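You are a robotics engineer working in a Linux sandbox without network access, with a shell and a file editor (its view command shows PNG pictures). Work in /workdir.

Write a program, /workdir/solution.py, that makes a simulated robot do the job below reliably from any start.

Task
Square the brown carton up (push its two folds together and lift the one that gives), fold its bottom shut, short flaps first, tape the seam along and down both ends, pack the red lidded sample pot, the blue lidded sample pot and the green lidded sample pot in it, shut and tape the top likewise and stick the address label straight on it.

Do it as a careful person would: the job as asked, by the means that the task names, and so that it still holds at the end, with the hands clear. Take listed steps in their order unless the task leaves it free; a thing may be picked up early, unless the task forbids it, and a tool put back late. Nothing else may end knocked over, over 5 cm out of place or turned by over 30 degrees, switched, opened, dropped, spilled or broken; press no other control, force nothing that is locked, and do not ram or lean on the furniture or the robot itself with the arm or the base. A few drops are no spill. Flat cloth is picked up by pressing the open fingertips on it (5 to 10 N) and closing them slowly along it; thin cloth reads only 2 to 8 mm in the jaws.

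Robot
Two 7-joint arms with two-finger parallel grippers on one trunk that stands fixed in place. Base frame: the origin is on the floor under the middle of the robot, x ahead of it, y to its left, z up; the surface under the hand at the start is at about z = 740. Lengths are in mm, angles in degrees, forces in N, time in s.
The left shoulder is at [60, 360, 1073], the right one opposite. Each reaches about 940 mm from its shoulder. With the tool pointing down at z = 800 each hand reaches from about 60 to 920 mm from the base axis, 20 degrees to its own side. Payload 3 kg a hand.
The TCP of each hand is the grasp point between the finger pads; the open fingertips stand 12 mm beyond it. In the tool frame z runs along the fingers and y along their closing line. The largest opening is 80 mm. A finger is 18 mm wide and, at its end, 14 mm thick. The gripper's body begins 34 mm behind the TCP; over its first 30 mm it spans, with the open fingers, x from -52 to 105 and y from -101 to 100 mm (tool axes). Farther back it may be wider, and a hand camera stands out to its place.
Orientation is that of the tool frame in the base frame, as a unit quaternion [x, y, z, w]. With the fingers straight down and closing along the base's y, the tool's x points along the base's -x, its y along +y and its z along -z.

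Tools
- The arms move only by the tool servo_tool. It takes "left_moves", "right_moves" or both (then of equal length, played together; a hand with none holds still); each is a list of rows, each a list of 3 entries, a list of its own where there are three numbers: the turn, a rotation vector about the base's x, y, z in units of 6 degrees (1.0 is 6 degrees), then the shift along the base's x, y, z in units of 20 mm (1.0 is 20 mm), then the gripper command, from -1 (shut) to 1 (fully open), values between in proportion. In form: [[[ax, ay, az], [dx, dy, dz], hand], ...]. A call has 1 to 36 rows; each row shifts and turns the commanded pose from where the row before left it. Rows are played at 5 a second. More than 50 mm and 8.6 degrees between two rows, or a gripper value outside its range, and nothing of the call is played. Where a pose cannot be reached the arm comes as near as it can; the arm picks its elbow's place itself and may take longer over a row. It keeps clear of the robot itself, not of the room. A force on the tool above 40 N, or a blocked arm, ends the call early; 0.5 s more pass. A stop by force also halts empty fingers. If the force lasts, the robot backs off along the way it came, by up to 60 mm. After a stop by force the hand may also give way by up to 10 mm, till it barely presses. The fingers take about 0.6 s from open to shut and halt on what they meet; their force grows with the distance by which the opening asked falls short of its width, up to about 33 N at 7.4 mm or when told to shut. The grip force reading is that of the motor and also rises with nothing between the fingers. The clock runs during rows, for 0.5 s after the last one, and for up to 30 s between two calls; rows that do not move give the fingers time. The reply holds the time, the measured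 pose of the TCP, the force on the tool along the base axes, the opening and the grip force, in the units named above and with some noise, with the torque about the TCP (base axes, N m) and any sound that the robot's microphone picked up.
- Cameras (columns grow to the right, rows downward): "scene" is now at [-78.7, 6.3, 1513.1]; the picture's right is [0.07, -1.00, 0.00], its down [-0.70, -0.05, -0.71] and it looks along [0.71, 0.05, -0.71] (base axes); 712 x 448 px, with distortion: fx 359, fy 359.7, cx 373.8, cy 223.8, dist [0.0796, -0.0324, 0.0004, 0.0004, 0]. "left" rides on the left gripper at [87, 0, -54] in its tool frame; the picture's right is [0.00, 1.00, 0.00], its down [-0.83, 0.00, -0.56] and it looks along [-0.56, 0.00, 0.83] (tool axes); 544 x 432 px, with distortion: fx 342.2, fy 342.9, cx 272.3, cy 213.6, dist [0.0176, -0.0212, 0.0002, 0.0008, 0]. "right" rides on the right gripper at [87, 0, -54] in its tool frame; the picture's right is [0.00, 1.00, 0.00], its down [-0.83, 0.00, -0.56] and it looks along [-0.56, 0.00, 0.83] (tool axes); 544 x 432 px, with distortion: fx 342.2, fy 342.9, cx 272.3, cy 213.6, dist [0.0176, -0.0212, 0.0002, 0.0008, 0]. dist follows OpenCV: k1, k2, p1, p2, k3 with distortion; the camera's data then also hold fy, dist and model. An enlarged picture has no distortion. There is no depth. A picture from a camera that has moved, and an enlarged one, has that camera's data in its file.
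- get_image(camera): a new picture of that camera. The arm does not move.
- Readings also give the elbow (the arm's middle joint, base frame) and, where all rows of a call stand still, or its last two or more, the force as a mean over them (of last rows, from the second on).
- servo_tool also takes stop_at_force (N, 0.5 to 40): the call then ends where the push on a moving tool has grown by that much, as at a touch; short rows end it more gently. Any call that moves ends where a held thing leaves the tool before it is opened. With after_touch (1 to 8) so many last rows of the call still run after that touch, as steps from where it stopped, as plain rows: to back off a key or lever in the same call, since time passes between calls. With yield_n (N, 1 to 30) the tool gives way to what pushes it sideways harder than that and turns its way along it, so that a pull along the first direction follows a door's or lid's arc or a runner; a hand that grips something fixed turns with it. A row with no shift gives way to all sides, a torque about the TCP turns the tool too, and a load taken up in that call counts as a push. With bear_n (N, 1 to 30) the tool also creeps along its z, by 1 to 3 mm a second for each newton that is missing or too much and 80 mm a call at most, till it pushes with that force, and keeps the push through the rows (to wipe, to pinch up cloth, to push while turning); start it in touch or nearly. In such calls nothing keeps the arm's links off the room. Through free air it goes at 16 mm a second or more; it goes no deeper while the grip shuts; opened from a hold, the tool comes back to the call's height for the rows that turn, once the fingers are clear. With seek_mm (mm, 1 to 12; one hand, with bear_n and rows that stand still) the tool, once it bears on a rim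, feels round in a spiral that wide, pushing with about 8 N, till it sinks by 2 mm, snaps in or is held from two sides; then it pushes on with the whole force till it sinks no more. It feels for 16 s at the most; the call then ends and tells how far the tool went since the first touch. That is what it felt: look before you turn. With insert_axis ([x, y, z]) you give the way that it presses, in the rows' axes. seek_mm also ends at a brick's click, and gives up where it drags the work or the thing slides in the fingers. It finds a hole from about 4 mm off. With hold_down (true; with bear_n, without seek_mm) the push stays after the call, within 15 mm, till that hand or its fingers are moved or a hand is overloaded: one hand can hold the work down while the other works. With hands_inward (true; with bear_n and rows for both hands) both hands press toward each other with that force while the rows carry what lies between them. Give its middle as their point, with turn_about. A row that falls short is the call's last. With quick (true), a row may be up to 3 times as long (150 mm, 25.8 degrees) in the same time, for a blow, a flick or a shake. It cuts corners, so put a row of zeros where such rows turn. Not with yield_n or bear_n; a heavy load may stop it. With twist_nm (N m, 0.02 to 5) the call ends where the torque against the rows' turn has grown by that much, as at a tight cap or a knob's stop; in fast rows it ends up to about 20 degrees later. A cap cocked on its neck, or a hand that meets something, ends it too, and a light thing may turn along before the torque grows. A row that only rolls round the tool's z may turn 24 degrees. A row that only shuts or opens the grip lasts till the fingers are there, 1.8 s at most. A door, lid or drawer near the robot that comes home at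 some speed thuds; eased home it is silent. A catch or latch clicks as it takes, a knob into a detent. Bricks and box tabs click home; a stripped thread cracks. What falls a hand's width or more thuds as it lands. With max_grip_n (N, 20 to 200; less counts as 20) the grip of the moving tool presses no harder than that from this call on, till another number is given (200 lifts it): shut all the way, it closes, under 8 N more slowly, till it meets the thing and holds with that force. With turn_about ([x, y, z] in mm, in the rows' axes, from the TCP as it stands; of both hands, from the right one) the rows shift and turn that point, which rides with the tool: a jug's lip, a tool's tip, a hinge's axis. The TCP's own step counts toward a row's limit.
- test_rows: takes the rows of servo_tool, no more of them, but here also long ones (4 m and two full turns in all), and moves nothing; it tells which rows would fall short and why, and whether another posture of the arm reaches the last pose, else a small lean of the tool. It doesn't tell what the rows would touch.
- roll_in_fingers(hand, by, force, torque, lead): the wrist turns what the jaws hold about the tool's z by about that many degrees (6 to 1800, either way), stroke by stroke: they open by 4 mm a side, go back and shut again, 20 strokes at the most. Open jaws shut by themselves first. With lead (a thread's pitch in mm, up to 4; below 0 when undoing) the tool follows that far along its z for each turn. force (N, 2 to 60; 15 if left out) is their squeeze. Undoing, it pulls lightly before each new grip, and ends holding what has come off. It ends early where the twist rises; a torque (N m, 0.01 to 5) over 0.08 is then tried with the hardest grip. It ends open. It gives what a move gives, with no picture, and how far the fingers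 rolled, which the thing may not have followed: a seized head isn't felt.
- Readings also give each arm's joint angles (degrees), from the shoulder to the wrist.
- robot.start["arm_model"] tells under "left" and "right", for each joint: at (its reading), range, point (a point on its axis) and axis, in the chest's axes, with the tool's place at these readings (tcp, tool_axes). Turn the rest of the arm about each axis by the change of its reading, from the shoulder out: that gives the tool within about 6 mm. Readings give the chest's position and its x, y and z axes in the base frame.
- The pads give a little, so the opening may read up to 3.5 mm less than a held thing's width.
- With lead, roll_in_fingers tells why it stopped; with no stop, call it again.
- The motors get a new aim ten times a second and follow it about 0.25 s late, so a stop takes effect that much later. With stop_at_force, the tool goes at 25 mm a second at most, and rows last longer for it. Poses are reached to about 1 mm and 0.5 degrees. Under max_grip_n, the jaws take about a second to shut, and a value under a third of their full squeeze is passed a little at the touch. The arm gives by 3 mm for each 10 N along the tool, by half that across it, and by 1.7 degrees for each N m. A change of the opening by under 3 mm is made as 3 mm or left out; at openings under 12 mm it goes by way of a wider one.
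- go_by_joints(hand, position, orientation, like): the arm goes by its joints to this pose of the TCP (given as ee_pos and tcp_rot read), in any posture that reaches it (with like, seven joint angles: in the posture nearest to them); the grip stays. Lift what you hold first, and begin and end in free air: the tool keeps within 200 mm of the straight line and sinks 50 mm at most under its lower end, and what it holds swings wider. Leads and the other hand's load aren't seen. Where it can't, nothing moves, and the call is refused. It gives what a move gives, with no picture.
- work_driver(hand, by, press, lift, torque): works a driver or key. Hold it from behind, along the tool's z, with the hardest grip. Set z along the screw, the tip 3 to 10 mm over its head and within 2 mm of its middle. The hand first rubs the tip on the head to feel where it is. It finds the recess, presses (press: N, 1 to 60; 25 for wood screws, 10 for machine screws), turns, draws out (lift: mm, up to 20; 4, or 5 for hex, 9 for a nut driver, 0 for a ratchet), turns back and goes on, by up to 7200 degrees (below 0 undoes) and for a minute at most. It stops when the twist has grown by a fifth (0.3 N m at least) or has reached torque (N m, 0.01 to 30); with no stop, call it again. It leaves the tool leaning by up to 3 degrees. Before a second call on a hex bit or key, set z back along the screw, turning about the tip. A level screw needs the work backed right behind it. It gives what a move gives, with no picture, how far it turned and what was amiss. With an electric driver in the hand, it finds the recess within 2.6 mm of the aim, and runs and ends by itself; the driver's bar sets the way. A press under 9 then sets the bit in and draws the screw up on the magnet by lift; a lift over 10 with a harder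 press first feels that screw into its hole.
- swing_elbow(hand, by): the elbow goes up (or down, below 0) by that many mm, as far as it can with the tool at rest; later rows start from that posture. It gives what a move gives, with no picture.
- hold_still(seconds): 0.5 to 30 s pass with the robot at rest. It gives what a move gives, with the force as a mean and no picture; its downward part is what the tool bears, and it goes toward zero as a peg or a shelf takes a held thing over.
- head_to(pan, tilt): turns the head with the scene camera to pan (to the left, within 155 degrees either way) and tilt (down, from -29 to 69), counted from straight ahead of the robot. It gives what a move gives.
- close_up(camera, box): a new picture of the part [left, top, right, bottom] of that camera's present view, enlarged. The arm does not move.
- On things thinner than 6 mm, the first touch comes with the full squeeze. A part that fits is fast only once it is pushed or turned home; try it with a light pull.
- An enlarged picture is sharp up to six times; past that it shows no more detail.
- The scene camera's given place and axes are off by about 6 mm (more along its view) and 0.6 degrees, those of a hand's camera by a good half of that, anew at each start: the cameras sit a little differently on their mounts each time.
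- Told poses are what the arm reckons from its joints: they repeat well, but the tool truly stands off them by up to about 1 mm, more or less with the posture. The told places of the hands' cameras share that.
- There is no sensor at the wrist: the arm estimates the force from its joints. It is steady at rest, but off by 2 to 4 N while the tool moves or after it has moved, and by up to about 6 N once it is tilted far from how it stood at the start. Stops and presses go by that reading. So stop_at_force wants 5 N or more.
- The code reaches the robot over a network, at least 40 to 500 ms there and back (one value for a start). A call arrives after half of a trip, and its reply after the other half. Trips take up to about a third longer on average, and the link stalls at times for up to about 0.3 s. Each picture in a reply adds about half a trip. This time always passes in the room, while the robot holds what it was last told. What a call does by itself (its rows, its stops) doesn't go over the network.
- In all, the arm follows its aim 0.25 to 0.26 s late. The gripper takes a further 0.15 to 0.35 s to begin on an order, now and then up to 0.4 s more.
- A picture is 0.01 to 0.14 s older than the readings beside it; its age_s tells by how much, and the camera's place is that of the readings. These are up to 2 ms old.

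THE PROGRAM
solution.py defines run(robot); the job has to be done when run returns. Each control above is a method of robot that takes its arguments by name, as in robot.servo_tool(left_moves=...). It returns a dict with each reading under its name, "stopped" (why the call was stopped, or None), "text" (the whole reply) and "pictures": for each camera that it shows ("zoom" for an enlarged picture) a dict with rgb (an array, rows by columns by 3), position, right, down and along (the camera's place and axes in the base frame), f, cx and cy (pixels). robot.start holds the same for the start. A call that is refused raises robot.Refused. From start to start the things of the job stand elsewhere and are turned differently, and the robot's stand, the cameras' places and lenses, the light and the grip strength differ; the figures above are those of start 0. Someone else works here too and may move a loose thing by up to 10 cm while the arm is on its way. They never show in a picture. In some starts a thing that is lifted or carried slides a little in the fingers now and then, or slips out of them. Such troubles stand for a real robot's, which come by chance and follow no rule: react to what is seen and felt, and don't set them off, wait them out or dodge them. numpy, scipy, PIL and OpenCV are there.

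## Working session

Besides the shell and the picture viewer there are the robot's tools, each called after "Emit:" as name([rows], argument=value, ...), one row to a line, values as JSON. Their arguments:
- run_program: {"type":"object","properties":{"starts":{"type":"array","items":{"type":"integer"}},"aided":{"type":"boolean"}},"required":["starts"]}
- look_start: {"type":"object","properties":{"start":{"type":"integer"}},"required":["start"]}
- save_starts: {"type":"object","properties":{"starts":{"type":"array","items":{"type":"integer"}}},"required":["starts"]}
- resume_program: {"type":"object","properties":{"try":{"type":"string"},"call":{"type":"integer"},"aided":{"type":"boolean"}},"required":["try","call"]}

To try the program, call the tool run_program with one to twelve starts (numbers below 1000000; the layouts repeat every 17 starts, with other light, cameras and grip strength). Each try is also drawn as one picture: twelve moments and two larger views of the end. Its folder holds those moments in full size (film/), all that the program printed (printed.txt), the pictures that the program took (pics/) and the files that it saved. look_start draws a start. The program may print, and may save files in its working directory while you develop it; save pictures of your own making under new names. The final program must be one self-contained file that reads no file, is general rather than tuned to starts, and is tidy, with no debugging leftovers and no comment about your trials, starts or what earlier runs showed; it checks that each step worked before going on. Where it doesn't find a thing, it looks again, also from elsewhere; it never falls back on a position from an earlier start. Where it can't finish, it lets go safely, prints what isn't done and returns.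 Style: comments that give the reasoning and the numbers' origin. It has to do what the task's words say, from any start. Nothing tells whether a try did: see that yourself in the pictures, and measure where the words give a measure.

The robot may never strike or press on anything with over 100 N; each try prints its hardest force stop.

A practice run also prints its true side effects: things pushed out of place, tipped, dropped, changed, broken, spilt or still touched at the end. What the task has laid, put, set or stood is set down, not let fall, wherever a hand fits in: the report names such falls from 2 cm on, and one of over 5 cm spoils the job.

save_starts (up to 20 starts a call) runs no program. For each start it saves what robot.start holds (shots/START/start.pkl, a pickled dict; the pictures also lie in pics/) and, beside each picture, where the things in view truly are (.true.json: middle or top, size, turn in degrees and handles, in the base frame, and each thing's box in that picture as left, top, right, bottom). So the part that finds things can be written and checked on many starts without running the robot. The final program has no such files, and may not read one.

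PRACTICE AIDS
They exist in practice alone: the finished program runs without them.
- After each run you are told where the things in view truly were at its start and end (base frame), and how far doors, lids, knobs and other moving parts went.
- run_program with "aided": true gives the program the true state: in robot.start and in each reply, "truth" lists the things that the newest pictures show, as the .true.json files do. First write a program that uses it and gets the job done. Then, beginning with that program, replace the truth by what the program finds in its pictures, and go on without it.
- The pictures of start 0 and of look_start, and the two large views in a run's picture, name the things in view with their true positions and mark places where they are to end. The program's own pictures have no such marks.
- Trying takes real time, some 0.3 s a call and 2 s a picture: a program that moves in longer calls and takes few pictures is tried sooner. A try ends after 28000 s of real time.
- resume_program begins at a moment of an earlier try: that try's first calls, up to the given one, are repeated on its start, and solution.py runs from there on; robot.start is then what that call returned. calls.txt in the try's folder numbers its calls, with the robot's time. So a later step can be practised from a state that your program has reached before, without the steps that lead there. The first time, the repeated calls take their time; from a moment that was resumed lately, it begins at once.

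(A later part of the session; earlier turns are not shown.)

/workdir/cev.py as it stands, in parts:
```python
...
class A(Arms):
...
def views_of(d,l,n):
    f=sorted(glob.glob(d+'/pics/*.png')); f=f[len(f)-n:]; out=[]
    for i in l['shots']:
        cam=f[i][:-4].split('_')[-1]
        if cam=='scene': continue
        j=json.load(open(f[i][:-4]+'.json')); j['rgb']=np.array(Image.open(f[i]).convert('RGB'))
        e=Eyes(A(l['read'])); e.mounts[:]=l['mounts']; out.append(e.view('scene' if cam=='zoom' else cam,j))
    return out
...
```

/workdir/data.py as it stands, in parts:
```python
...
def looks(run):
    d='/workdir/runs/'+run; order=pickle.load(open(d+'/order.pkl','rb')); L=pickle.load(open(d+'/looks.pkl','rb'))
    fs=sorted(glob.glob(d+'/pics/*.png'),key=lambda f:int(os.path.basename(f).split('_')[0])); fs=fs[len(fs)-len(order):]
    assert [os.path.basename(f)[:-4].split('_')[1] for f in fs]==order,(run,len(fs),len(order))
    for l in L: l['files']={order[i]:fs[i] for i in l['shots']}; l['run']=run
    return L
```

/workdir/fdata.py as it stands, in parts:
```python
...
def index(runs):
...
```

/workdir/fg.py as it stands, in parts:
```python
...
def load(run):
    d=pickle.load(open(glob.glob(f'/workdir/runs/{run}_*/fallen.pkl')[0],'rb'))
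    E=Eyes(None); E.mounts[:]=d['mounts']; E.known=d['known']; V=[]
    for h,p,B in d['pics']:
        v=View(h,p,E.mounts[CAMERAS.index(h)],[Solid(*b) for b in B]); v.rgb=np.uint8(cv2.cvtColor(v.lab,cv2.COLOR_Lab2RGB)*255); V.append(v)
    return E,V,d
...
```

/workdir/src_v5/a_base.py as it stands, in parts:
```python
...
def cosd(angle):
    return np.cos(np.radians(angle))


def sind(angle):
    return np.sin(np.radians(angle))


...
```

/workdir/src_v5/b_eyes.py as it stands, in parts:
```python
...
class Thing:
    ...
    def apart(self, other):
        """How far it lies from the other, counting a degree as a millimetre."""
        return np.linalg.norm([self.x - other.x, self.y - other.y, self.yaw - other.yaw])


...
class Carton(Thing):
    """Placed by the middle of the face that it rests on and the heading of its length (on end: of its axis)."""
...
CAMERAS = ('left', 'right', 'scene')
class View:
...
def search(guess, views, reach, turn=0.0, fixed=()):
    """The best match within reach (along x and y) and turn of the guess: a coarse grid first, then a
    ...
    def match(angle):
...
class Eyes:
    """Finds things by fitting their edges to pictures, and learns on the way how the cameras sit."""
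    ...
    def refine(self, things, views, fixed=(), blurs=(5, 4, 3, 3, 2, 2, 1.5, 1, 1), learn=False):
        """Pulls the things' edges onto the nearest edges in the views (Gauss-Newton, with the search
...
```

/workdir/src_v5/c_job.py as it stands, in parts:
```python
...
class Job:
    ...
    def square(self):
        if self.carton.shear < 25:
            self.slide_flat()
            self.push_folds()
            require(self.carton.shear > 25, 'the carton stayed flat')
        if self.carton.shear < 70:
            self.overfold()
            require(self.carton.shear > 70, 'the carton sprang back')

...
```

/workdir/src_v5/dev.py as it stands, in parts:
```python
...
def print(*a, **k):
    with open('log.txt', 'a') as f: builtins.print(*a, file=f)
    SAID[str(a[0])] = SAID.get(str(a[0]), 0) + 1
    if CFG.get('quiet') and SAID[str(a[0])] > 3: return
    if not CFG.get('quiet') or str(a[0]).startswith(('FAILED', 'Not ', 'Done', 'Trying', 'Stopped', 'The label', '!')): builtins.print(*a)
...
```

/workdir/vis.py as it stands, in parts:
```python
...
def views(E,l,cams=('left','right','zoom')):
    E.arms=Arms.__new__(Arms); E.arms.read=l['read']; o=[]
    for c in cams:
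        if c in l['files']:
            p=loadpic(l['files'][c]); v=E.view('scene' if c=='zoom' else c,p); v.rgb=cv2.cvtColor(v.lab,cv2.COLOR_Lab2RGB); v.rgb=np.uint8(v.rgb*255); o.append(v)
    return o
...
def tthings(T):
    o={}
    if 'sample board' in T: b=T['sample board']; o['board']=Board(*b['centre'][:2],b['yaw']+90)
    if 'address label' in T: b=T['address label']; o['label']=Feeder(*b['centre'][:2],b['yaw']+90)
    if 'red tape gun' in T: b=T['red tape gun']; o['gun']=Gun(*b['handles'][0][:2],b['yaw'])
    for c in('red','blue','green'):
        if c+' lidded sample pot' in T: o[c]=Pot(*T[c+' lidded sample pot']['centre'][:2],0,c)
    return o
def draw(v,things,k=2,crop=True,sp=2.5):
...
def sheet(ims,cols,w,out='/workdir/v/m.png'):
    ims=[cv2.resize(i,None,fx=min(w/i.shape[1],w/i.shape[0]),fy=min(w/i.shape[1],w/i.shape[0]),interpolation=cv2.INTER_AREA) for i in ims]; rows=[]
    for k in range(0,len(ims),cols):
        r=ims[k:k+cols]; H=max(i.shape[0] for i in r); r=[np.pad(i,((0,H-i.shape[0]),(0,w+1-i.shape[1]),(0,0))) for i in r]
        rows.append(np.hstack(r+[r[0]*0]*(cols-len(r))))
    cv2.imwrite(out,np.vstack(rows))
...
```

View /workdir/v/m.png

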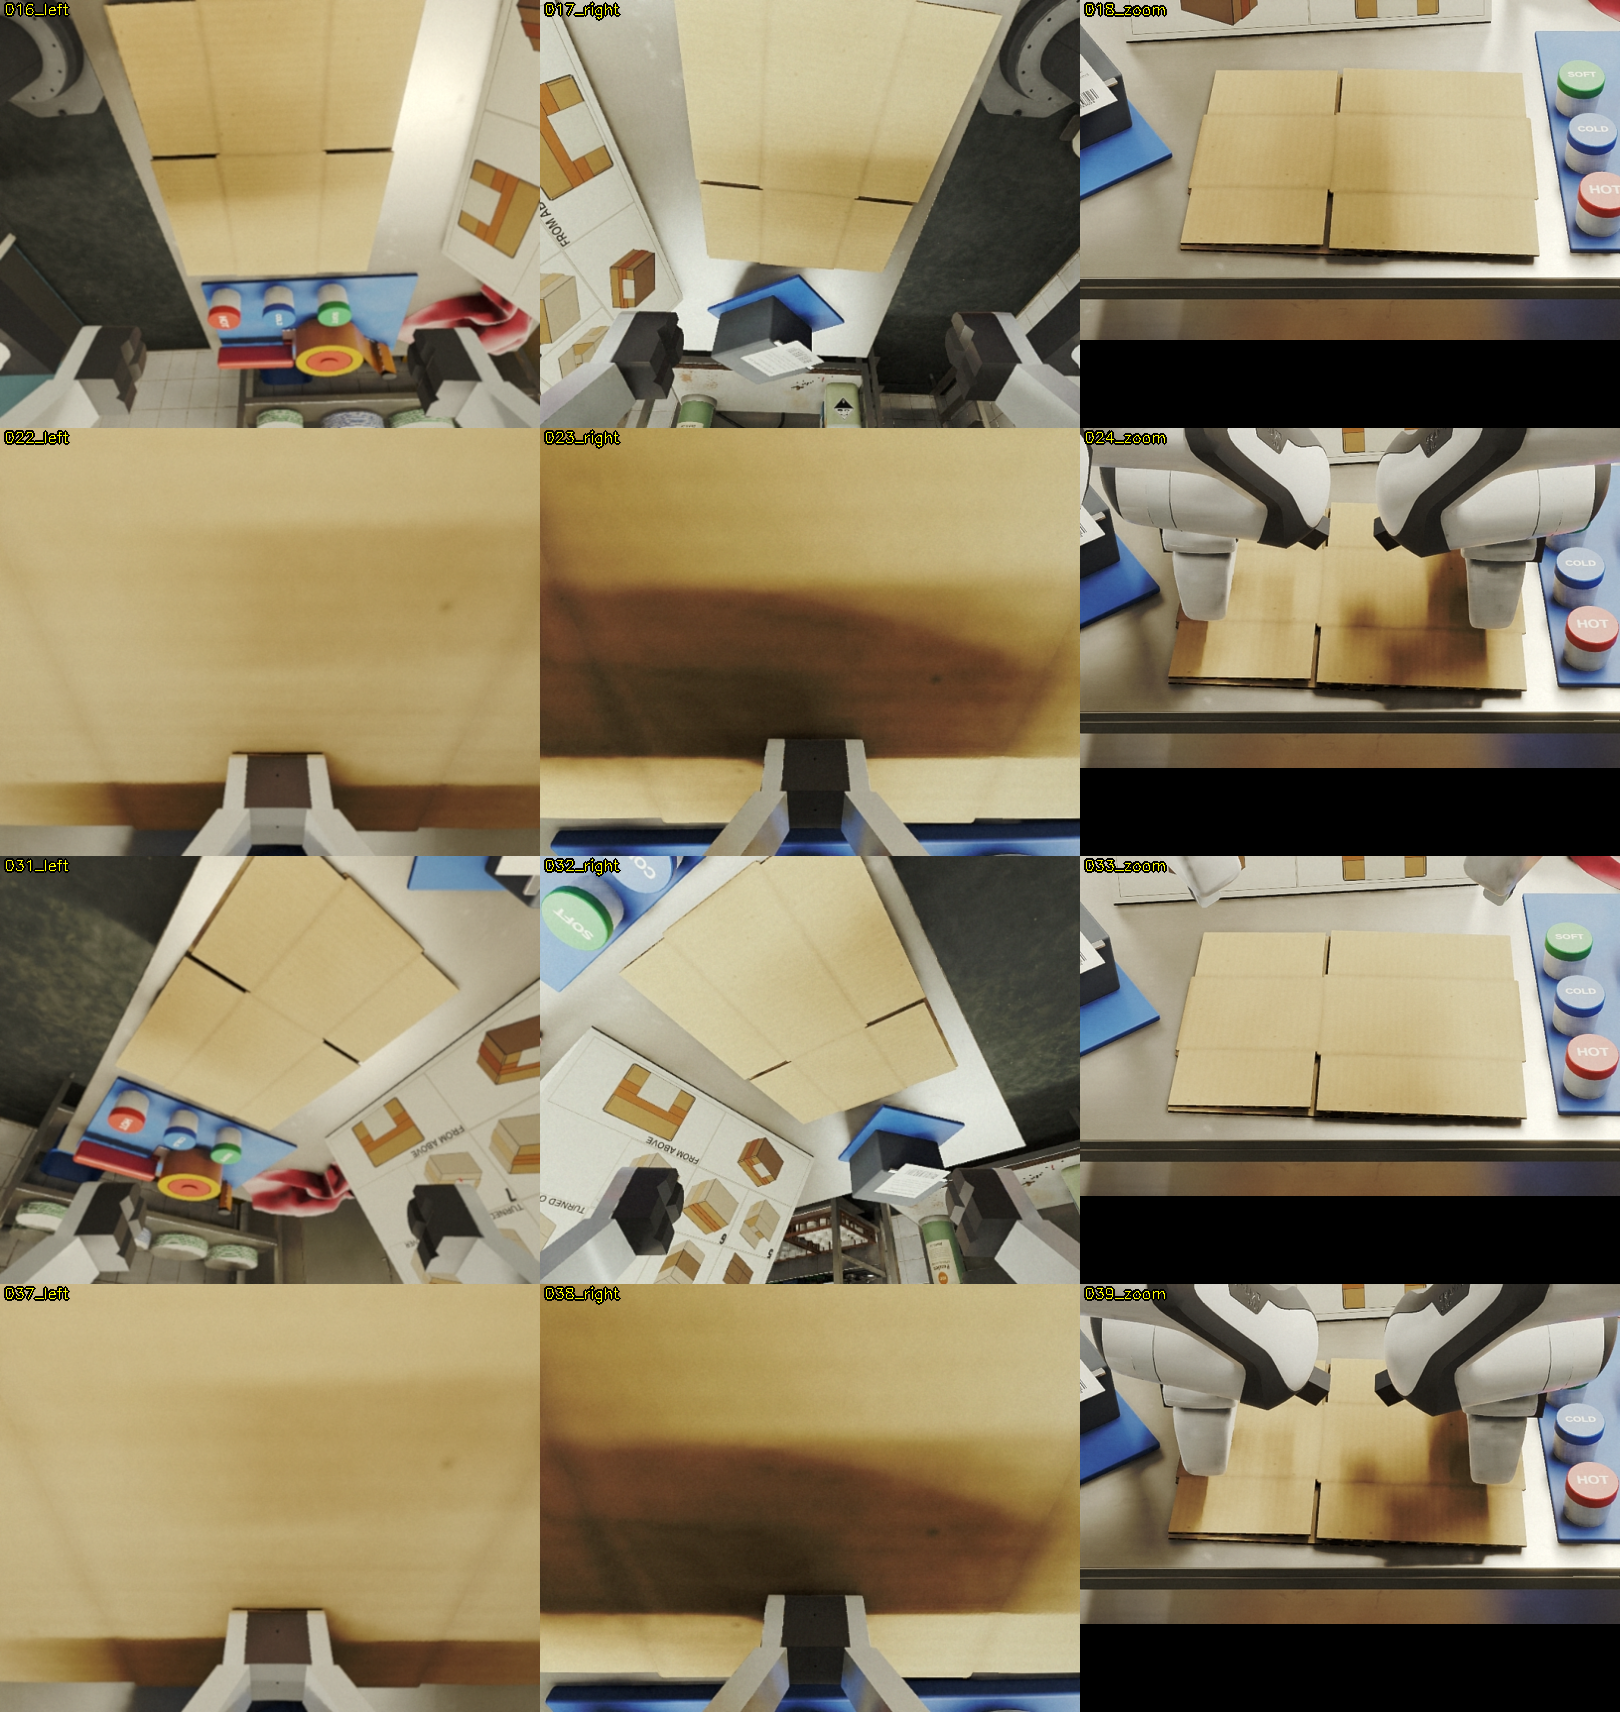

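```bash
cd /workdir && grep -h -E "(still|gone) side" runs/*/log.txt | grep -oE "q [0-9.]+ d [0-9.]+" | awk '{print $2}' | sort -n | uniq -c | tr '\n' ';'; echo; echo "-- other still checks"; for k in "bottom" "tape gun" "pot" "label feeder"; do echo "$k: $(grep -h -E "(still|gone) (red |blue |green )?$k" runs/*/log.txt | grep -oE "q [0-9.]+ d [0-9.]+" | awk '{print $2}' | sort -n | head -25 | tr '\n' ' ') n=$(grep -h -E "(still|gone) (red |blue |green )?$k" runs/*/log.txt | wc -l)"; done; cat data.py; sed -n 1,60p cev2.py
```

```text
      2 0.36;      2 0.37;      6 0.38;      5 0.39;      9 0.40;     13 0.41;     10 0.42;     14 0.43;      6 0.44;      6 0.45;      5 0.46;      4 0.47;      1 0.49;
-- other still checks
bottom: 0.60 0.61 0.61 0.62 0.62 0.62 0.63  n=7
tape gun: 0.18 0.19 0.21 0.23 0.25 0.26 0.26 0.26 0.26 0.43 0.53 0.58 0.60 0.60 0.64 0.64 0.64 0.64 0.64 0.65 0.65 0.65 0.65 0.66 0.66  n=166
pot: 0.01 0.01 0.01 0.01 0.02 0.02 0.57 0.58 0.60 0.61 0.61 0.62 0.62 0.63 0.63 0.63 0.63 0.63 0.63 0.63 0.63 0.63 0.63 0.63 0.63  n=162
label feeder: 0.38 0.40 0.40 0.40 0.42 0.43 0.47 0.48 0.48 0.49 0.50 0.50 0.51 0.51 0.51 0.51 0.52 0.52 0.52 0.52 0.52 0.52 0.52 0.53 0.53  n=46
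import pickle,glob,os,json,cv2,numpy as np
def loadpic(f):
    p={k:(np.array(v) if isinstance(v,list) else v) for k,v in json.load(open(f[:-4]+'.json')).items()}
    p['rgb']=cv2.imread(f)[...,::-1].copy(); p['file']=f; return p
def looks(run):
    d='/workdir/runs/'+run; order=pickle.load(open(d+'/order.pkl','rb')); L=pickle.load(open(d+'/looks.pkl','rb'))
    fs=sorted(glob.glob(d+'/pics/*.png'),key=lambda f:int(os.path.basename(f).split('_')[0])); fs=fs[len(fs)-len(order):]
    assert [os.path.basename(f)[:-4].split('_')[1] for f in fs]==order,(run,len(fs),len(order))
    for l in L: l['files']={order[i]:fs[i] for i in l['shots']}; l['run']=run
    return L
from cev import *
import re
from multiprocessing import Pool
def one(a):
    d,pat=a
    f=sorted(glob.glob(d+'/pics/*.png')); s=''.join(x[:-4].split('_')[-1][0] for x in f); m=re.search(pat,s)
    if not m: return None
    e=Eyes(None); vs=[]
    for x in f[m.start():m.end()]:
        j=json.load(open(x[:-4]+'.json')); j['rgb']=np.array(Image.open(x).convert('RGB')); cam=x[:-4].split('_')[-1].replace('zoom','scene')
        vs.append(View(cam,j,e.mounts[CAMERAS.index(cam)],[]))
    c=e.find([Carton(605,40,-5,'bottom',92,-54,-54,-63,-63)],vs,96,12)
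    if not c: return None
    fr=c.frame(CARTON_FLOOR+POT_HEIGHT/2); pts=np.array([fr.point(x,y,0) for x in range(-99,100,3) for y in range(-69,70,3)]); out=np.zeros((3,3,3))
    for i,v in enumerate(vs):
        L,a,b=v.lab[tuple((v.project(pts[v.shows(pts,c.solids())]).T+.5).astype(int)[::-1])].T; hue=np.degrees(np.arctan2(b,a)); ch=np.hypot(a,b)
        for j,col in enumerate(POT_SLOTS):
            for k,sp in enumerate((12,15,20)): out[k,j,i]=9*((abs(nearest(hue,COLOURS[col][0],360)-COLOURS[col][0])<sp)&(ch>14)).sum()
    return out
ds=sorted(glob.glob('runs/12[0-5]_start*'))
with Pool(4) as p:
    E=np.array([o for o in p.map(one,[(d,'lrz(?=rrrr)') for d in ds]) if o is not None]); F=np.array([o for o in p.map(one,[(d,'(?<=rrrr)lrz(?=lr)') for d in ds]) if o is not None])
print(len(E),len(F)); print('empty max\n',E.max(3).max(0)); print('full min of best view\n',F.max(3).min(0),'\nsum\n',F.sum(3).min(0))
```

```bash
cd /workdir && ./mk stop=2 tries=1 && sed -n 1,40p cev.py; ls runs/*/looks.pkl | wc -l
```

```text
import pickle,glob,json,sys,numpy as np
from PIL import Image
exec(''.join(open('src/'+f).read() for f in ('a_base.py','b_eyes.py','c_job.py')))
class A(Arms):
    def __init__(s,read): s.read=read
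def views_of(d,l,n):
    f=sorted(glob.glob(d+'/pics/*.png')); f=f[len(f)-n:]; out=[]
    for i in l['shots']:
        cam=f[i][:-4].split('_')[-1]
        if cam=='scene': continue
        j=json.load(open(f[i][:-4]+'.json')); j['rgb']=np.array(Image.open(f[i]).convert('RGB'))
        e=Eyes(A(l['read'])); e.mounts[:]=l['mounts']; out.append(e.view('scene' if cam=='zoom' else cam,j))
    return out
def areas(carton,views):
    fr=carton.frame(CARTON_FLOOR+POT_HEIGHT/2); pts=np.array([fr.point(x,y,0) for x in range(-99,100,3) for y in range(-69,70,3)])
    res={}
    for v in views:
        sh=v.shows(pts,carton.solids()); u,w=(v.project(pts[sh]).T+.5).astype(int)
        L,a,b=v.lab[w,u].T; hue=np.degrees(np.arctan2(b,a)); ch=np.hypot(a,b)
        for c in POT_SLOTS:
            res.setdefault(c,[]).append(int(9*((abs(nearest(hue,COLOURS[c][0],360)-COLOURS[c][0])<(15 if c=='red' else 30))&(ch>14)).sum()))
    return res
if __name__=='__main__':
  for d in sum((sorted(glob.glob('runs/%s_start*'%r)) for r in sys.argv[1:]),[]):
    try: L=pickle.load(open(d+'/looks.pkl','rb')); n=len(pickle.load(open(d+'/order.pkl','rb')))
    except Exception: continue
    for k,l in enumerate(L):
        if l['kind']=='look' and l['stage'] in('open the top flaps','pack the pots') and k+1<len(L) and len(l['shots'])>=3 and (l['stage']!='pack the pots' or L[k+1]['kind'] in('pack','pots_inside')):
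            c=Carton(**L[k+1]['carton']); ins=''.join(nm[0] for nm,t in sorted(l['T'].items(),reverse=True) if 'pot' in nm and abs(t['centre'][1]-c.y)<70)
            print(d[5:],l['stage'][:4],ins,' '.join('%s%s'%(a[0],b) for a,b in areas(c,views_of(d,l,n)).items()).replace(', ',','))
130
```

Emit:
run_program(starts=[110], aided=true)

```text
start 110: the program ran to its end; ended at 47 s after 26 calls; force stops 0; side effects: none; picture: runs/140_start110/film.png
truly, at the start (base frame, mm): brown carton middle [674.0, 63.0, 742.0], turned -93.0 degrees; red lidded sample pot middle [583.0, -229.0, 770.0], turned -91.0 degrees; brown carton inside top [625.0, 65.0, 813.0], turned -93.0 degrees; blue lidded sample pot middle [663.0, -230.0, 770.0], turned -91.0 degrees; green lidded sample pot middle [743.0, -231.0, 770.0], turned -91.0 degrees; address label middle [691.0, 291.0, 823.0], turned -55.0 degrees; brown carton left bottom flap middle [588.0, 97.0, 748.0], turned to 0.0 degrees (shut 90.0, open 0.0); label feeder middle [718.0, 310.0, 785.0], turned -55.0 degrees; brown carton front bottom flap middle [583.0, 67.0, 742.0], turned to 0.0 degrees (shut 90.0, open 0.0); brown carton left wall middle [676.0, 93.0, 748.0], turned to 2.0 degrees (shut 90.0, open 0.0); label board middle [705.0, 300.0, 744.0], turned -55.0 degrees; brown carton left top flap middle [763.0, 89.0, 748.0], turned to 0.0 degrees (shut 90.0, open 0.0); brown carton front top flap middle [766.0, 59.0, 742.0], turned to 0.0 degrees (shut 90.0, open 0.0); brown carton back bottom flap middle [577.0, -73.0, 751.0], turned to 0.0 degrees (shut 90.0, open 0.0); brown carton back wall middle [668.0, -77.0, 751.0], turned to 178.0 degrees (shut 90.0, open 0.0); brown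 carton back top flap middle [759.0, -81.0, 751.0], turned to 0.0 degrees (shut 90.0, open 0.0)
truly, at the end (base frame, mm): brown carton middle [674.0, 63.0, 742.0], turned -92.0 degrees; red lidded sample pot middle [583.0, -229.0, 770.0], turned -91.0 degrees; brown carton inside top [625.0, 65.0, 813.0], turned -92.0 degrees; blue lidded sample pot middle [663.0, -230.0, 770.0], turned -91.0 degrees; green lidded sample pot middle [743.0, -231.0, 770.0], turned -91.0 degrees; address label middle [691.0, 291.0, 823.0], turned -55.0 degrees; label feeder middle [718.0, 310.0, 785.0], turned -55.0 degrees; red tape gun middle [700.0, -355.0, 777.0], turned -1.0 degrees; sample board middle [707.0, -316.0, 744.0], turned -91.0 degrees; label board middle [705.0, 300.0, 744.0], turned -55.0 degrees; brown carton right bottom flap middle [580.0, -103.0, 744.0], turned to 0.0 degrees (shut 90.0, open 0.0); brown carton right wall middle [667.0, -107.0, 744.0], turned to 2.0 degrees (shut 90.0, open 0.0); brown carton back bottom flap middle [577.0, -73.0, 751.0], turned to 0.0 degrees (shut 90.0, open 0.0); brown carton back wall middle [669.0, -77.0, 751.0], turned to 178.0 degrees (shut 90.0, open 0.0); brown carton left bottom flap middle [588.0, 97.0, 748.0], turned to 0.0 degrees (shut 90.0, open 0.0); brown carton right top flap middle [755.0, -111.0, 744.0], turned to 0.0 degrees (shut 90.0, open 0.0)
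truly, parts that move: brown carton left bottom flap turns from 90 (shut) to 0 (open) degrees: 0 at the start, 0 to 0 on the way, 0 at the end; brown carton front bottom flap turns from 90 (shut) to 0 (open) degrees: 0 at the start, 0 to 0 on the way, 0 at the end; brown carton left wall turns from 90 (shut) to 0 (open) degrees: 2 at the start, 2 to 2 on the way, 2 at the end; brown carton left top flap turns from 90 (shut) to 0 (open) degrees: 0 at the start, 0 to 0 on the way, 0 at the end; brown carton front top flap turns from 90 (shut) to 0 (open) degrees: 0 at the start, 0 to 0.1 on the way, 0.1 at the end; brown carton back bottom flap turns from 90 (shut) to 0 (open) degrees: 0 at the start, 0 to 0 on the way, 0 at the end; brown carton back wall turns from 90 (shut) to 0 (open) degrees: 178 at the start, 178 to 178 on the way, 178 at the end; brown carton back top flap turns from 90 (shut) to 0 (open) degrees: 0 at the start, 0 to 0 on the way, 0 at the end
0 find the things [call 0 t0]
   find everywhere tape gun [ 628.5 -372.3 -0.2] err [22.5 -0.3 0.8] <<< q 0.40 best 0.89
   find everywhere red pot [ 581.5 -229.6 0. ] err [-1.5 -0.6 0. ] q 0.34 best 1.05
   find everywhere blue pot [ 661.5 -230.1 0. ] err [-1.5 -0.1 0. ] q 0.35 best 1.06
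   find everywhere green pot [ 741.2 -231.1 0. ] err [-1.8 -0.1 0. ] q 0.41 best 1.15
   fmax 4 3 
1 square the carton [call 16 t20]
! gone side [676.8 60.1 -92.9 2. ] err [ 1.8 -2.9 -0.9 0. ] q 0.27 d 4.7
   joints left [35.7, -10.4, -36.3, 126.5, -6.8, 62.2, 2.8] -> [-0.4, -8.6, -1.8, 127.2, -0.2, 61.1, -2.1] off [-0.5 -0.2  0.1] 1.8s 
   joints right [33.4, -9.7, -28.8, 126.9, -5.3, 61.7, 7.4] -> [2.7, -8.4, 0.7, 126.8, 0.1, 61.6, 3.3] off [-0.3 -0.2  0.4] 1.7s 
FAILED 1 (Failed(Failed('the carton was moved')), [868, 49])
```

```bash
cd /workdir && ./mk final && cat > st.py <<'P'
from cev import *
from multiprocessing import Pool
def cases():
    for d in sorted(glob.glob('runs/*_start*')):
        try: L=pickle.load(open(d+'/looks.pkl','rb')); n=len(pickle.load(open(d+'/order.pkl','rb')))
        except Exception: continue
        for l in L:
            if l['kind']=='slide_flat' and len(l['shots'])>=3: yield d,l,n
def one(a):
    d,l,n=a
    try: V=views_of(d,l,n)
    except Exception as e: return None
    c=Carton(**l['carton']); e=Eyes(A(l['read'])); e.mounts[:]=l['mounts']
    for v in V: v.mount=e.mounts[CAMERAS.index(v.camera)]
    rng=np.random.default_rng(1); out=[]
    for r,ang in [(0,0)]+[(r,a) for r in (20,50,90) for a in (0,45,90,180,270)]:
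        g=replace(c,x=c.x+r*cosd(ang),y=c.y+r*sind(ang)); row=[r,ang]
        for vs in (V,V[-1:]):
            (s,),(q,)=e.refine([g],vs); row+=[q,s.apart(g)]
        if r in (0,50):
            s,f=search(g,V[-1:],108,12); row+=[f,s.apart(g),s.apart(c)]
        else: row+=[np.nan]*3
        out.append(row)
    return d,np.array(out)
if __name__=='__main__':
    C=list(cases()); print(len(C))
    with Pool(4) as p: R=[r for r in p.map(one,C) if r]
    pickle.dump(R,open('st.pkl','wb'))
    np.set_printoptions(precision=2,suppress=True,linewidth=200)
    M=np.array([r[1] for r in R]); print(M.shape)
    for k,name in ((2,'q all'),(3,'d all'),(4,'q scene'),(5,'d scene'),(6,'search fit'),(7,'search d')): print(name,np.percentile(M[:,0,k],[0,2,10,50,90,98,100]))
    print([ (r[0],r[1][0].round(2).tolist()) for r in R if '110' in r[0][9:]])
    for i in range(1,M.shape[1]): print(M[0,i,:2],'all',np.percentile(M[:,i,2],[50,100]),'passes',((M[:,i,2]>.3)&(M[:,i,3]<8)).sum(),'scene',np.percentile(M[:,i,4],[50,90,100]),'d',np.percentile(M[:,i,5],[0,50]),'search',np.percentile(M[:,i,7],[0,100]),np.percentile(M[:,i,8],[100]))
P
nproc; time python3 st.py
```

```text
2
84
(84, 16, 9)
q all [0.34 0.4  0.41 0.45 0.48 0.5  0.51]
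d all [0.22 0.37 0.55 1.85 5.28 6.69 7.35]
q scene [0.38 0.39 0.45 0.5  0.55 0.56 0.57]
d scene [0.89 0.92 1.35 2.46 6.22 8.54 9.06]
search fit [0.37 0.37 0.45 0.53 0.6  0.61 0.62]
search d [ 0.    0.    0.    3.   12.   85.49 94.21]
[('runs/140_start110', [0.0, 0.0, 0.34, 2.73, 0.39, 7.51, 0.52, 9.6, 9.6])]
[20.  0.] all [0.44 0.51] passes 72 scene [0.51 0.57 0.58] d [11.68 16.47] search [nan nan] [nan]
[20. 45.] all [0.43 0.51] passes 30 scene [0.51 0.56 0.57] d [ 9.78 16.28] search [nan nan] [nan]
[20. 90.] all [0.32 0.47] passes 53 scene [0.37 0.42 0.51] d [2.09 6.61] search [nan nan] [nan]
[ 20. 180.] all [0.34 0.46] passes 54 scene [0.42 0.48 0.49] d [ 7.23 15.78] search [nan nan] [nan]
[ 20. 270.] all [0.31 0.43] passes 40 scene [0.35 0.4  0.49] d [1.1  5.25] search [nan nan] [nan]
[50.  0.] all [0.11 0.17] passes 0 scene [0.14 0.19 0.24] d [ 2.7  13.09] search [ 39.14 110.68] [86.88]
[50. 45.] all [0.05 0.3 ] passes 0 scene [0.07 0.18 0.37] d [1.68 8.76] search [45.82 84.87] [98.5]
[50. 90.] all [0.28 0.34] passes 19 scene [0.34 0.37 0.4 ] d [1.75 9.71] search [37.62 56.12] [93.23]
[ 50. 180.] all [0.23 0.36] passes 17 scene [0.27 0.39 0.46] d [ 2.68 13.94] search [33.03 99.74] [94.55]
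[ 50. 270.] all [0.25 0.3 ] passes 0 scene [0.28 0.32 0.34] d [1.51 9.07] search [45.   97.67] [49.4]
[90.  0.] all [0.14 0.25] passes 0 scene [0.17 0.24 0.31] d [ 1.95 12.36] search [nan nan] [nan]
[90. 45.] all [0.09 0.14] passes 0 scene [0.14 0.17 0.18] d [ 3.7  14.06] search [nan nan] [nan]
[90. 90.] all [0.29 0.37] passes 34 scene [0.32 0.39 0.42] d [1.53 8.  ] search [nan nan] [nan]
[ 90. 180.] all [0.27 0.39] passes 31 scene [0.33 0.42 0.46] d [ 5.07 14.72] search [nan nan] [nan]
[ 90. 270.] all [0.22 0.3 ] passes 1 scene [0.26 0.3  0.38] d [ 2.79 12.52] search [nan nan] [nan]
real	4m49.239s
user	9m19.088s
sys	0m1.851s
```

```bash
cd /workdir && python3 - <<'P'
import glob,re,collections,numpy as np
D=collections.defaultdict(list)
for f in sorted(glob.glob('runs/*/log.txt')):
    run=f.split('/')[1]
    if int(run[:3])<112: continue
    stage=''
    for l in open(f):
        m=re.match(r'(\d+) (.*) \[call',l)
        if m: stage=m.group(1); continue
        m=re.search(r'q ([\d.]+)(?: (best|d) ([\d.]+))?',l)
        if not m: continue
        key=re.sub(r'\s+',' ',l.split('[')[0]).strip()
        key=re.sub(r'(red|blue|green) pot','pot',key)
        if 'in hand' in key or key.startswith(('look','! look')): key+=' @'+stage
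        D[key].append((float(m.group(1)),float(m.group(3) or 'nan'),run))
for k in sorted(D):
    v=D[k]; q=np.sort([x[0] for x in v]); b=np.sort([x[1] for x in v])
    print('%-48s n=%3d q %s med %.2f'%(k,len(v),q[:4],np.median(q)), '' if np.isnan(b[0]) else ('d max %s'%b[-3:] if k.startswith(('still','! gone')) else 'best %s med %.2f'%(b[:3],np.median(b))))
P
```

```text
! gone pot                                       n=  1 q [0.01] med 0.01 d max [1.8]
! gone side                                      n=  1 q [0.27] med 0.27 d max [4.7]
! gone tape gun                                  n=  3 q [0.18 0.21 0.25] med 0.21 d max [1.6 1.9 2.1]
! look hold_seam bottom @10                      n=  2 q [0.46 0.5 ] med 0.48 
! look turn_over end @6                          n=  3 q [0.39 0.41 0.42] med 0.41 
! not found approach pot                         n=  8 q [0.05 0.06 0.07 0.07] med 0.08 best [0.08 0.09 0.09] med 0.13
! not found approach tape gun                    n=  7 q [0.03 0.03 0.06 0.07] med 0.07 best [0.05 0.1  0.15] med 0.17
! not found pots_inside pot                      n= 17 q [0.09 0.1  0.12 0.12] med 0.18 best [0.47 0.5  0.5 ] med 0.57
! not found seek pot                             n= 25 q [0.   0.   0.   0.07] med 0.62 best [0. 0. 0.] med 0.68
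! not found seek tape gun                        n= 26 q [0.06 0.06 0.06 0.06] med 0.08 best [0.22 0.23 0.25] med 0.35
! not found tidy_gun tape gun                    n=  5 q [0.11 0.11 0.13 0.14] med 0.13 best [0.16 0.17 0.17] med 0.17
! not in hand held @10                           n=  2 q [0.22 0.27] med 0.24 
find approach label feeder                       n= 20 q [0.56 0.59 0.6  0.61] med 0.68 best [0.95 0.98 0.98] med 1.04
find approach pot                                n= 41 q [0.58 0.59 0.59 0.6 ] med 0.65 best [1.02 1.02 1.03] med 1.09
find approach tape gun                           n= 37 q [0.52 0.64 0.64 0.67] med 0.80 best [0.6  0.65 0.67] med 0.74
find everywhere pot                              n= 42 q [0.34 0.35 0.41 0.62] med 0.68 best [0.99 1.   1.  ] med 1.07
find everywhere tape gun                         n= 14 q [0.4  0.69 0.7  0.7 ] med 0.71 best [0.89 0.93 0.98] med 0.99
find pack pot                                    n= 30 q [0.42 0.47 0.55 0.56] med 0.64 best [0.97 0.98 0.98] med 1.02
find pots_inside pot                             n=  7 q [0.4  0.41 0.42 0.42] med 0.42 best [0.93 1.01 1.04] med 1.08
find press_label label                           n= 10 q [0.65 0.7  0.7  0.71] med 0.73 best [1.03 1.04 1.05] med 1.08
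find seal tape                                   n=  1 q [0.65] med 0.65 best [0.78] med 0.78
find seek pot                                    n=  3 q [0.65 0.66 0.68] med 0.66 best [0.96 1.01 1.05] med 1.01
find seek tape gun                               n=  3 q [0.74 0.75 0.78] med 0.75 best [0.98 0.98 1.03] med 0.98
find tidy_gun tape gun                           n=  1 q [0.59] med 0.59 best [0.58] med 0.58
in hand held @10                                 n= 30 q [0.28 0.32 0.42 0.43] med 0.53 
in hand held @11                                 n= 10 q [0.67 0.68 0.69 0.7 ] med 0.76 
in hand held @5                                  n= 25 q [0.26 0.43 0.46 0.5 ] med 0.52 
look attempt bottom @10                          n=  3 q [0.41 0.46 0.48] med 0.46 
look attempt bottom @14                          n=  4 q [0.44 0.44 0.44 0.44] med 0.44 
look attempt bottom @8                           n= 11 q [0.49 0.49 0.49 0.49] med 0.50 
look attempt bottom @9                           n=  2 q [0.52 0.52] med 0.52 
look attempt flaps @5                            n=  5 q [0.36 0.36 0.39 0.4 ] med 0.39 
look fold_bottom_ends flaps @3                   n= 12 q [0.3  0.33 0.35 0.35] med 0.35 
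look fold_top_ends bottom @9                     n= 12 q [0.48 0.48 0.48 0.48] med 0.49 
look hold_seam bottom @10                        n= 30 q [0.43 0.47 0.47 0.52] med 0.56 
look hold_seam flaps @5                          n= 34 q [0.28 0.34 0.35 0.38] med 0.46 
look overfold side @1                            n= 12 q [0.38 0.43 0.44 0.45] med 0.46 
look pack bottom @8                              n= 10 q [0.48 0.49 0.49 0.5 ] med 0.51 
look pots_inside bottom @8                       n= 12 q [0.49 0.49 0.5  0.5 ] med 0.50 
look press_label bottom @12                      n= 10 q [0.4  0.41 0.42 0.43] med 0.44 
look push_back bottom @13                        n= 10 q [0.43 0.44 0.44 0.45] med 0.45 
look push_folds side @1                          n= 13 q [0.35 0.37 0.39 0.39] med 0.41 
look seal bottom @10                             n= 13 q [0.39 0.41 0.41 0.42] med 0.43 
look seal flaps @5                               n= 10 q [0.34 0.36 0.37 0.38] med 0.39 
look shut_in_turn bottom @10                     n= 14 q [0.49 0.49 0.5  0.51] med 0.52 
look slide_flat side @1                          n= 13 q [0.39 0.39 0.4  0.4 ] med 0.42 
look splay bottom @7                             n= 10 q [0.49 0.5  0.5  0.51] med 0.52 
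look stand_up flaps @2                           n= 12 q [0.27 0.33 0.34 0.35] med 0.36 
look turn_lengthwise flaps @4                    n= 12 q [0.34 0.37 0.39 0.4 ] med 0.41 
look turn_over bottom @6                         n= 10 q [0.37 0.41 0.42 0.43] med 0.43 
look turn_over end @6                            n=  7 q [0.4  0.4  0.41 0.41] med 0.41 
still bottom                                     n=  7 q [0.6  0.61 0.61 0.62] med 0.62 d max [0.2 0.2 0.3]
still label feeder                               n= 10 q [0.4  0.42 0.48 0.5 ] med 0.53 d max [1.9 2.7 3.3]
still pot                                        n= 40 q [0.58 0.6  0.61 0.63] med 0.69 d max [0.7 0.7 0.8]
still side                                       n= 13 q [0.37 0.4  0.41 0.41] med 0.42 d max [1.6 2.8 5.5]
still tape gun                                   n= 34 q [0.53 0.6  0.6  0.64] med 0.74 d max [2.7 2.8 4.1]
```

```bash
cd /workdir && cat > sv.py <<'P'
from cev import *
np.set_printoptions(precision=2,suppress=True,linewidth=200)
rows=[]
for d in sorted(glob.glob('runs/*_start*')):
    if int(d[5:8])<100: continue
    try: L=pickle.load(open(d+'/looks.pkl','rb'))
    except Exception: continue
    for l in L:
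        if l['kind']=='slide_flat':
            last=L[-1]['mounts']
            print(d[5:],'L',l['mounts'][0],'R',l['mounts'][1],'S',l['mounts'][2],'| end diff',np.abs(last-l['mounts'])[:,:3].max().round(1),np.abs(last-l['mounts'])[:,3:].max().round(2)); break
P
python3 sv.py; sed -n 1,50p vis.py
```

```text
100_start18 L [ 3.17 -3.72 -4.86 -0.04 -0.28 -0.11] R [ 1.82 -1.08  1.82 -0.08  0.16  0.06] S [-2.43  1.03  4.61  0.22  0.57 -0.52] | end diff 1.3 0.07
100_start20 L [-0.85  2.93 -0.46  0.01  0.12 -0.06] R [ 0.31  2.21 -1.38  0.09 -0.19  0.17] S [-3.35  4.88 -5.59  0.21 -0.43 -0.28] | end diff 1.3 0.06
100_start21 L [ 1.91  1.19 -3.51 -0.09 -0.01  0.07] R [ 1.68  3.03 -2.08  0.07 -0.15  0.08] S [-3.32  1.25 -7.38  0.18 -0.22 -0.94] | end diff 1.1 0.06
100_start23 L [-1.61  2.46  6.89 -0.38 -0.41 -0.03] R [ 1.2  -3.03 -8.41 -0.23 -0.15 -0.09] S [ 3.96  0.14 -5.42 -0.4   0.53 -0.37] | end diff 0.6 0.08
100_start25 L [ 2.33  1.96  3.23  0.16  0.1  -0.35] R [ 0.43 -0.11 -0.72 -0.18 -0.23 -0.02] S [-0.09 -1.1  -8.67  0.47  0.54  0.27] | end diff 0.7 0.06
100_start26 L [-5.15 -0.16  6.18 -0.41 -0.31  0.4 ] R [-0.34  1.98 -4.96 -0.01 -0.07 -0.38] S [-1.68  5.99 12.89 -0.72  0.01  0.15] | end diff 0.9 0.12
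101_start18 L [ 3.38 -3.62 -4.85 -0.02 -0.34 -0.12] R [ 1.76 -0.91  1.8  -0.06  0.16  0.07] S [-2.4   1.06  4.75  0.23  0.57 -0.52] | end diff 0.1 0.01
101_start27 L [1.62 1.75 0.25 0.39 0.07 0.04] R [-0.85 -0.83  0.21  0.2   0.1  -0.39] S [-2.3  -0.31 10.91  0.   -0.14  0.06] | end diff 0.6 0.04
101_start28 L [-1.11  0.98 -7.77  0.1  -0.88  0.25] R [-1.32  1.53 -5.84  0.04  0.03 -0.03] S [ 0.09  0.11 11.44  0.16  0.04 -0.05] | end diff 1.2 0.08
101_start29 L [ 3.83  1.21 -1.36  0.21 -0.3  -0.23] R [-1.99 -3.44 -1.03  0.04  0.01 -0.32] S [ 1.9   5.37  8.63 -0.5   0.3  -0.4 ] | end diff 1.2 0.07
101_start30 L [ 2.06  1.13  3.94  0.27  0.23 -0.03] R [ 4.33 -1.34  4.41 -0.02  0.31  0.04] S [-0.04 -4.07 -1.03  0.16  0.02 -0.68] | end diff 0.9 0.07
101_start31 L [ 1.72 -1.72  0.84  0.17 -0.03 -0.03] R [-0.12  0.67 -4.86 -0.09 -0.2  -0.1 ] S [ 1.78 -2.26  4.09 -0.27 -0.17 -0.06] | end diff 1.2 0.06
102_start18 L [ 3.38 -3.62 -4.85 -0.02 -0.34 -0.12] R [ 1.76 -0.91  1.8  -0.06  0.16  0.07] S [-2.4   1.06  4.75  0.23  0.57 -0.52] | end diff 0.4 0.02
103_start18 L [ 3.38 -3.62 -4.85 -0.02 -0.34 -0.12] R [ 1.76 -0.91  1.8  -0.06  0.16  0.07] S [-2.4   1.06  4.75  0.23  0.57 -0.52] | end diff 0.2 0.01
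108_start18 L [ 4.07 -4.64 -4.62 -0.15 -0.37 -0.13] R [ 1.33 -0.98  2.14 -0.11  0.19  0.02] S [-1.83  0.54  3.85  0.2   0.53 -0.55] | end diff 1.4 0.07
110_start18 L [ 3.46 -3.97 -4.93 -0.07 -0.36 -0.1 ] R [ 1.99 -0.91  1.68 -0.05  0.11  0.1 ] S [-2.4   1.18  4.76  0.23  0.57 -0.51] | end diff 1.5 0.07
110_start27 L [ 1.31  2.01 -0.03  0.42  0.13  0.02] R [-0.66 -1.14  0.43  0.14  0.07 -0.43] S [-2.23 -0.36 10.78  0.   -0.15  0.04] | end diff 0.9 0.05
110_start29 L [ 3.54  0.9  -1.34  0.19 -0.27 -0.27] R [-1.93 -3.39 -1.07  0.04  0.03 -0.34] S [ 1.73  5.54  8.83 -0.5   0.3  -0.43] | end diff 1.1 0.08
110_start30 L [ 3.11  1.63  4.11  0.32  0.06 -0.11] R [ 4.08 -1.37  4.34 -0.02  0.33  0.07] S [-0.3  -4.19 -1.23  0.16  0.03 -0.7 ] | end diff 1.3 0.07
110_start32 L [-1.83  1.83  1.49  0.12 -0.03 -0.11] R [-1.08 -2.97 -0.73 -0.27  0.27 -0.12] S [ 0.75 -0.63  3.53 -0.21 -0.37  0.61] | end diff 1.7 0.09
110_start33 L [ 1.69  0.32  0.92 -0.18  0.22  0.01] R [ 2.24  2.17 -1.88 -0.13  0.16 -0.05] S [ 5.99  4.14 -3.65 -0.04  0.52  0.41] | end diff 1.7 0.08
117_start32 L [-2.06  1.67  1.44  0.13 -0.02 -0.13] R [-1.1  -2.96 -0.69 -0.27  0.29 -0.14] S [ 0.74 -0.57  3.69 -0.21 -0.37  0.6 ] | end diff 1.7 0.09
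117_start34 L [-0.14  2.64  5.   -0.47 -0.39 -0.01] R [-2.81  2.78 -5.72 -0.04  0.04  0.12] S [ 0.26  0.88  4.58  0.33 -0.15 -0.17] | end diff 0.6 0.05
117_start35 L [ 1.22 -0.04  1.39 -0.51 -0.4   0.36] R [ 0.31  0.15  0.36 -0.06 -0.03  0.06] S [-1.12 -1.74 -1.38  0.26  0.34  0.23] | end diff 1.2 0.11
117_start36 L [ 0.55 -2.47  8.92 -0.46 -0.12  0.21] R [ 1.42 -6.23 -1.81 -0.2  -0.14 -0.3 ] S [  8.21  -3.12 -13.17  -0.38   0.66   0.59] | end diff 2.5 0.12
117_start39 L [ 2.89  1.43  1.44  0.16  0.02 -0.15] R [ 0.37 -2.4   0.99 -0.27  0.46 -0.34] S [-1.51 -0.09 -6.73 -0.05 -0.25  0.28] | end diff 0.6 0.07
117_start41 L [ 2.7   2.5  -1.    0.19 -0.13 -0.42] R [ 0.14 -0.62 -8.06  0.4   0.05  0.06] S [-0.73  0.95  1.7   0.02  0.31  0.14] | end diff 1.8 0.09
118_start18 L [ 3.33 -3.59 -4.9  -0.02 -0.32 -0.11] R [ 1.84 -0.88  1.76 -0.06  0.16  0.05] S [-2.4   1.06  4.78  0.23  0.57 -0.52] | end diff 1.7 0.09
118_start29 L [ 3.92  1.04 -1.32  0.2  -0.33 -0.28] R [-2.05 -3.37 -1.19  0.05  0.04 -0.33] S [ 1.83  5.55  8.8  -0.5   0.3  -0.43] | end diff 1.4 0.07
118_start30 L [ 1.82  1.11  3.87  0.25  0.29 -0.05] R [ 4.4  -1.2   4.38 -0.01  0.31  0.03] S [-0.5  -4.13 -1.06  0.16  0.03 -0.7 ] | end diff 1.7 0.08
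118_start36 L [2.9  1.06 0.68 0.05 0.01 0.27] R [ 0.42 -4.21 -2.44  0.13 -0.03 -0.16] S [ 4.89  0.88 -2.22 -0.19  0.98  0.57] | end diff 1.0 0.05
118_start37 L [  1.42  -3.38 -10.75  -0.16  -0.25   0.04] R [-0.14 -2.83 -1.23 -0.08 -0.04 -0.04] S [ 0.62  0.26 -1.53  0.36 -0.17  0.68] | end diff 1.9 0.09
118_start38 L [ 0.05  3.1  -3.76 -0.11  0.14 -0.23] R [ 1.78 -4.43 -2.07  0.14  0.3  -0.02] S [ 3.73 -2.23 -1.13 -0.11 -0.05  0.07] | end diff 1.2 0.06
136_start84 L [-1.09 -0.9  -6.51  0.19  0.09 -0.13] R [-1.36  3.19 -0.77  0.25 -0.19  0.  ] S [-1.05  0.16  6.4   0.36 -0.41 -0.43] | end diff 0.2 0.01
140_start110 L [-1.02 -2.58  0.54  0.06 -0.06 -0.27] R [-0.84  0.39  1.46 -0.13 -0.05 -0.15] S [-3.58 -0.35 -1.71 -0.42 -0.42 -1.49] | end diff 0.0 0.0
from data import *
exec(open('/workdir/src/a_base.py').read()+open('/workdir/src/b_eyes.py').read())
np.set_printoptions(precision=1, suppress=True, linewidth=200)
def views(E,l,cams=('left','right','zoom')):
    E.arms=Arms.__new__(Arms); E.arms.read=l['read']; o=[]
    for c in cams:
        if c in l['files']:
            p=loadpic(l['files'][c]); v=E.view('scene' if c=='zoom' else c,p); v.rgb=cv2.cvtColor(v.lab,cv2.COLOR_Lab2RGB); v.rgb=np.uint8(v.rgb*255); o.append(v)
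    return o
def tcarton(t):
    if 'flaps' not in t: return Carton(**t)
    f=(90,)*4 if t['rests_on']=='end' else t['flaps']
    return Carton(t['x'],t['y'],t['yaw'],t['rests_on'],t['shear'],*f)
def tthings(T):
    o={}
    if 'sample board' in T: b=T['sample board']; o['board']=Board(*b['centre'][:2],b['yaw']+90)
    if 'address label' in T: b=T['address label']; o['label']=Feeder(*b['centre'][:2],b['yaw']+90)
    if 'red tape gun' in T: b=T['red tape gun']; o['gun']=Gun(*b['handles'][0][:2],b['yaw'])
    for c in('red','blue','green'):
        if c+' lidded sample pot' in T: o[c]=Pot(*T[c+' lidded sample pot']['centre'][:2],0,c)
    return o
def draw(v,things,k=2,crop=True,sp=2.5):
    im=cv2.resize(v.rgb[...,::-1],None,fx=k,fy=k,interpolation=cv2.INTER_CUBIC); al=[]
    S=sum([t.solids() for t in things],[])
    for t in things:
        s=t.solids(); p,w=Marks(s,sp).on(s); p=p[v.shows(p,S)]; px=v.project(p); px=px[v.inside(px)]; al.append(px)
        for u in (px+.5)*k-.5: cv2.circle(im,(int(u[0]*8),int(u[1]*8)),5,(255,0,255),-1,cv2.LINE_AA,3)
    al=np.concatenate(al)
    if crop and len(al): a=np.maximum(al.min(0)-12,0).astype(int)*k; b=(al.max(0)+12).astype(int)*k; im=im[a[1]:b[1],a[0]:b[0]]
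    return im
def sheet(ims,cols,w,out='/workdir/v/m.png'):
    ims=[cv2.resize(i,None,fx=min(w/i.shape[1],w/i.shape[0]),fy=min(w/i.shape[1],w/i.shape[0]),interpolation=cv2.INTER_AREA) for i in ims]; rows=[]
    for k in range(0,len(ims),cols):
        r=ims[k:k+cols]; H=max(i.shape[0] for i in r); r=[np.pad(i,((0,H-i.shape[0]),(0,w+1-i.shape[1]),(0,0))) for i in r]
        rows.append(np.hstack(r+[r[0]*0]*(cols-len(r))))
    cv2.imwrite(out,np.vstack(rows))
def sc(c): return ' '.join('%.1f'%getattr(c,n) for n in c.freedoms)
```

```bash
cd /workdir && cat > sv2.py <<'P'
from vis import *
L=looks('140_start110')
for l in L: print(l['kind'],l['who'],list(l['files']))
E=Eyes(None); l=L[-1]; E.mounts[:]=l['mounts']
T={}
for k in L: T.update(k['T'])
tt=tthings(T); c=Carton(**l['carton']); print(c, T['brown carton']); print(tt)
ims=[]
for k in (L[0],L[4],L[5]):
    for v in views(E,k): ims.append(draw(v,[c,*tt.values()]))
sheet(ims[:3]+[ims[3]]+ims[-1:]+ims[-2:-1],2,800)
P
python3 sv2.py
```

```text
survey ['run', 'attempt', 'survey'] ['left', 'right', 'scene', 'zoom']
survey ['run', 'attempt', 'survey'] ['left', 'right']
survey ['run', 'attempt', 'survey'] ['left', 'right']
survey ['run', 'attempt', 'survey'] ['left', 'right']
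survey ['run', 'attempt', 'survey'] ['zoom']
slide_flat ['attempt', 'square', 'slide_flat'] ['left', 'right', 'zoom']
Carton(x=np.float64(673.9765358926973), y=np.float64(63.81615287657339), yaw=np.float64(-92.72450153176094), rests_on='side', shear=2.0, far=0.0, near=0.0, left=0.0, right=0.0) {'name': 'brown carton', 'centre': [675.0, 63.0, 742.0], 'size': [200.0, 111.0, 4.0], 'yaw': -92.0, 'tilt': 0, 'foot_top_z': [740.0, 744.0]}
{'board': Board(x=707.0, y=-316.0, yaw=-1.0), 'label': Feeder(x=691.0, y=291.0, yaw=35.0), 'gun': Gun(x=606.0, y=-372.0, yaw=-1.0, foot=748.0), 'red': Pot(x=583.0, y=-229.0, yaw=0, colour='red', foot=748.0), 'blue': Pot(x=663.0, y=-230.0, yaw=0, colour='blue', foot=748.0), 'green': Pot(x=743.0, y=-231.0, yaw=0, colour='green', foot=748.0)}
```

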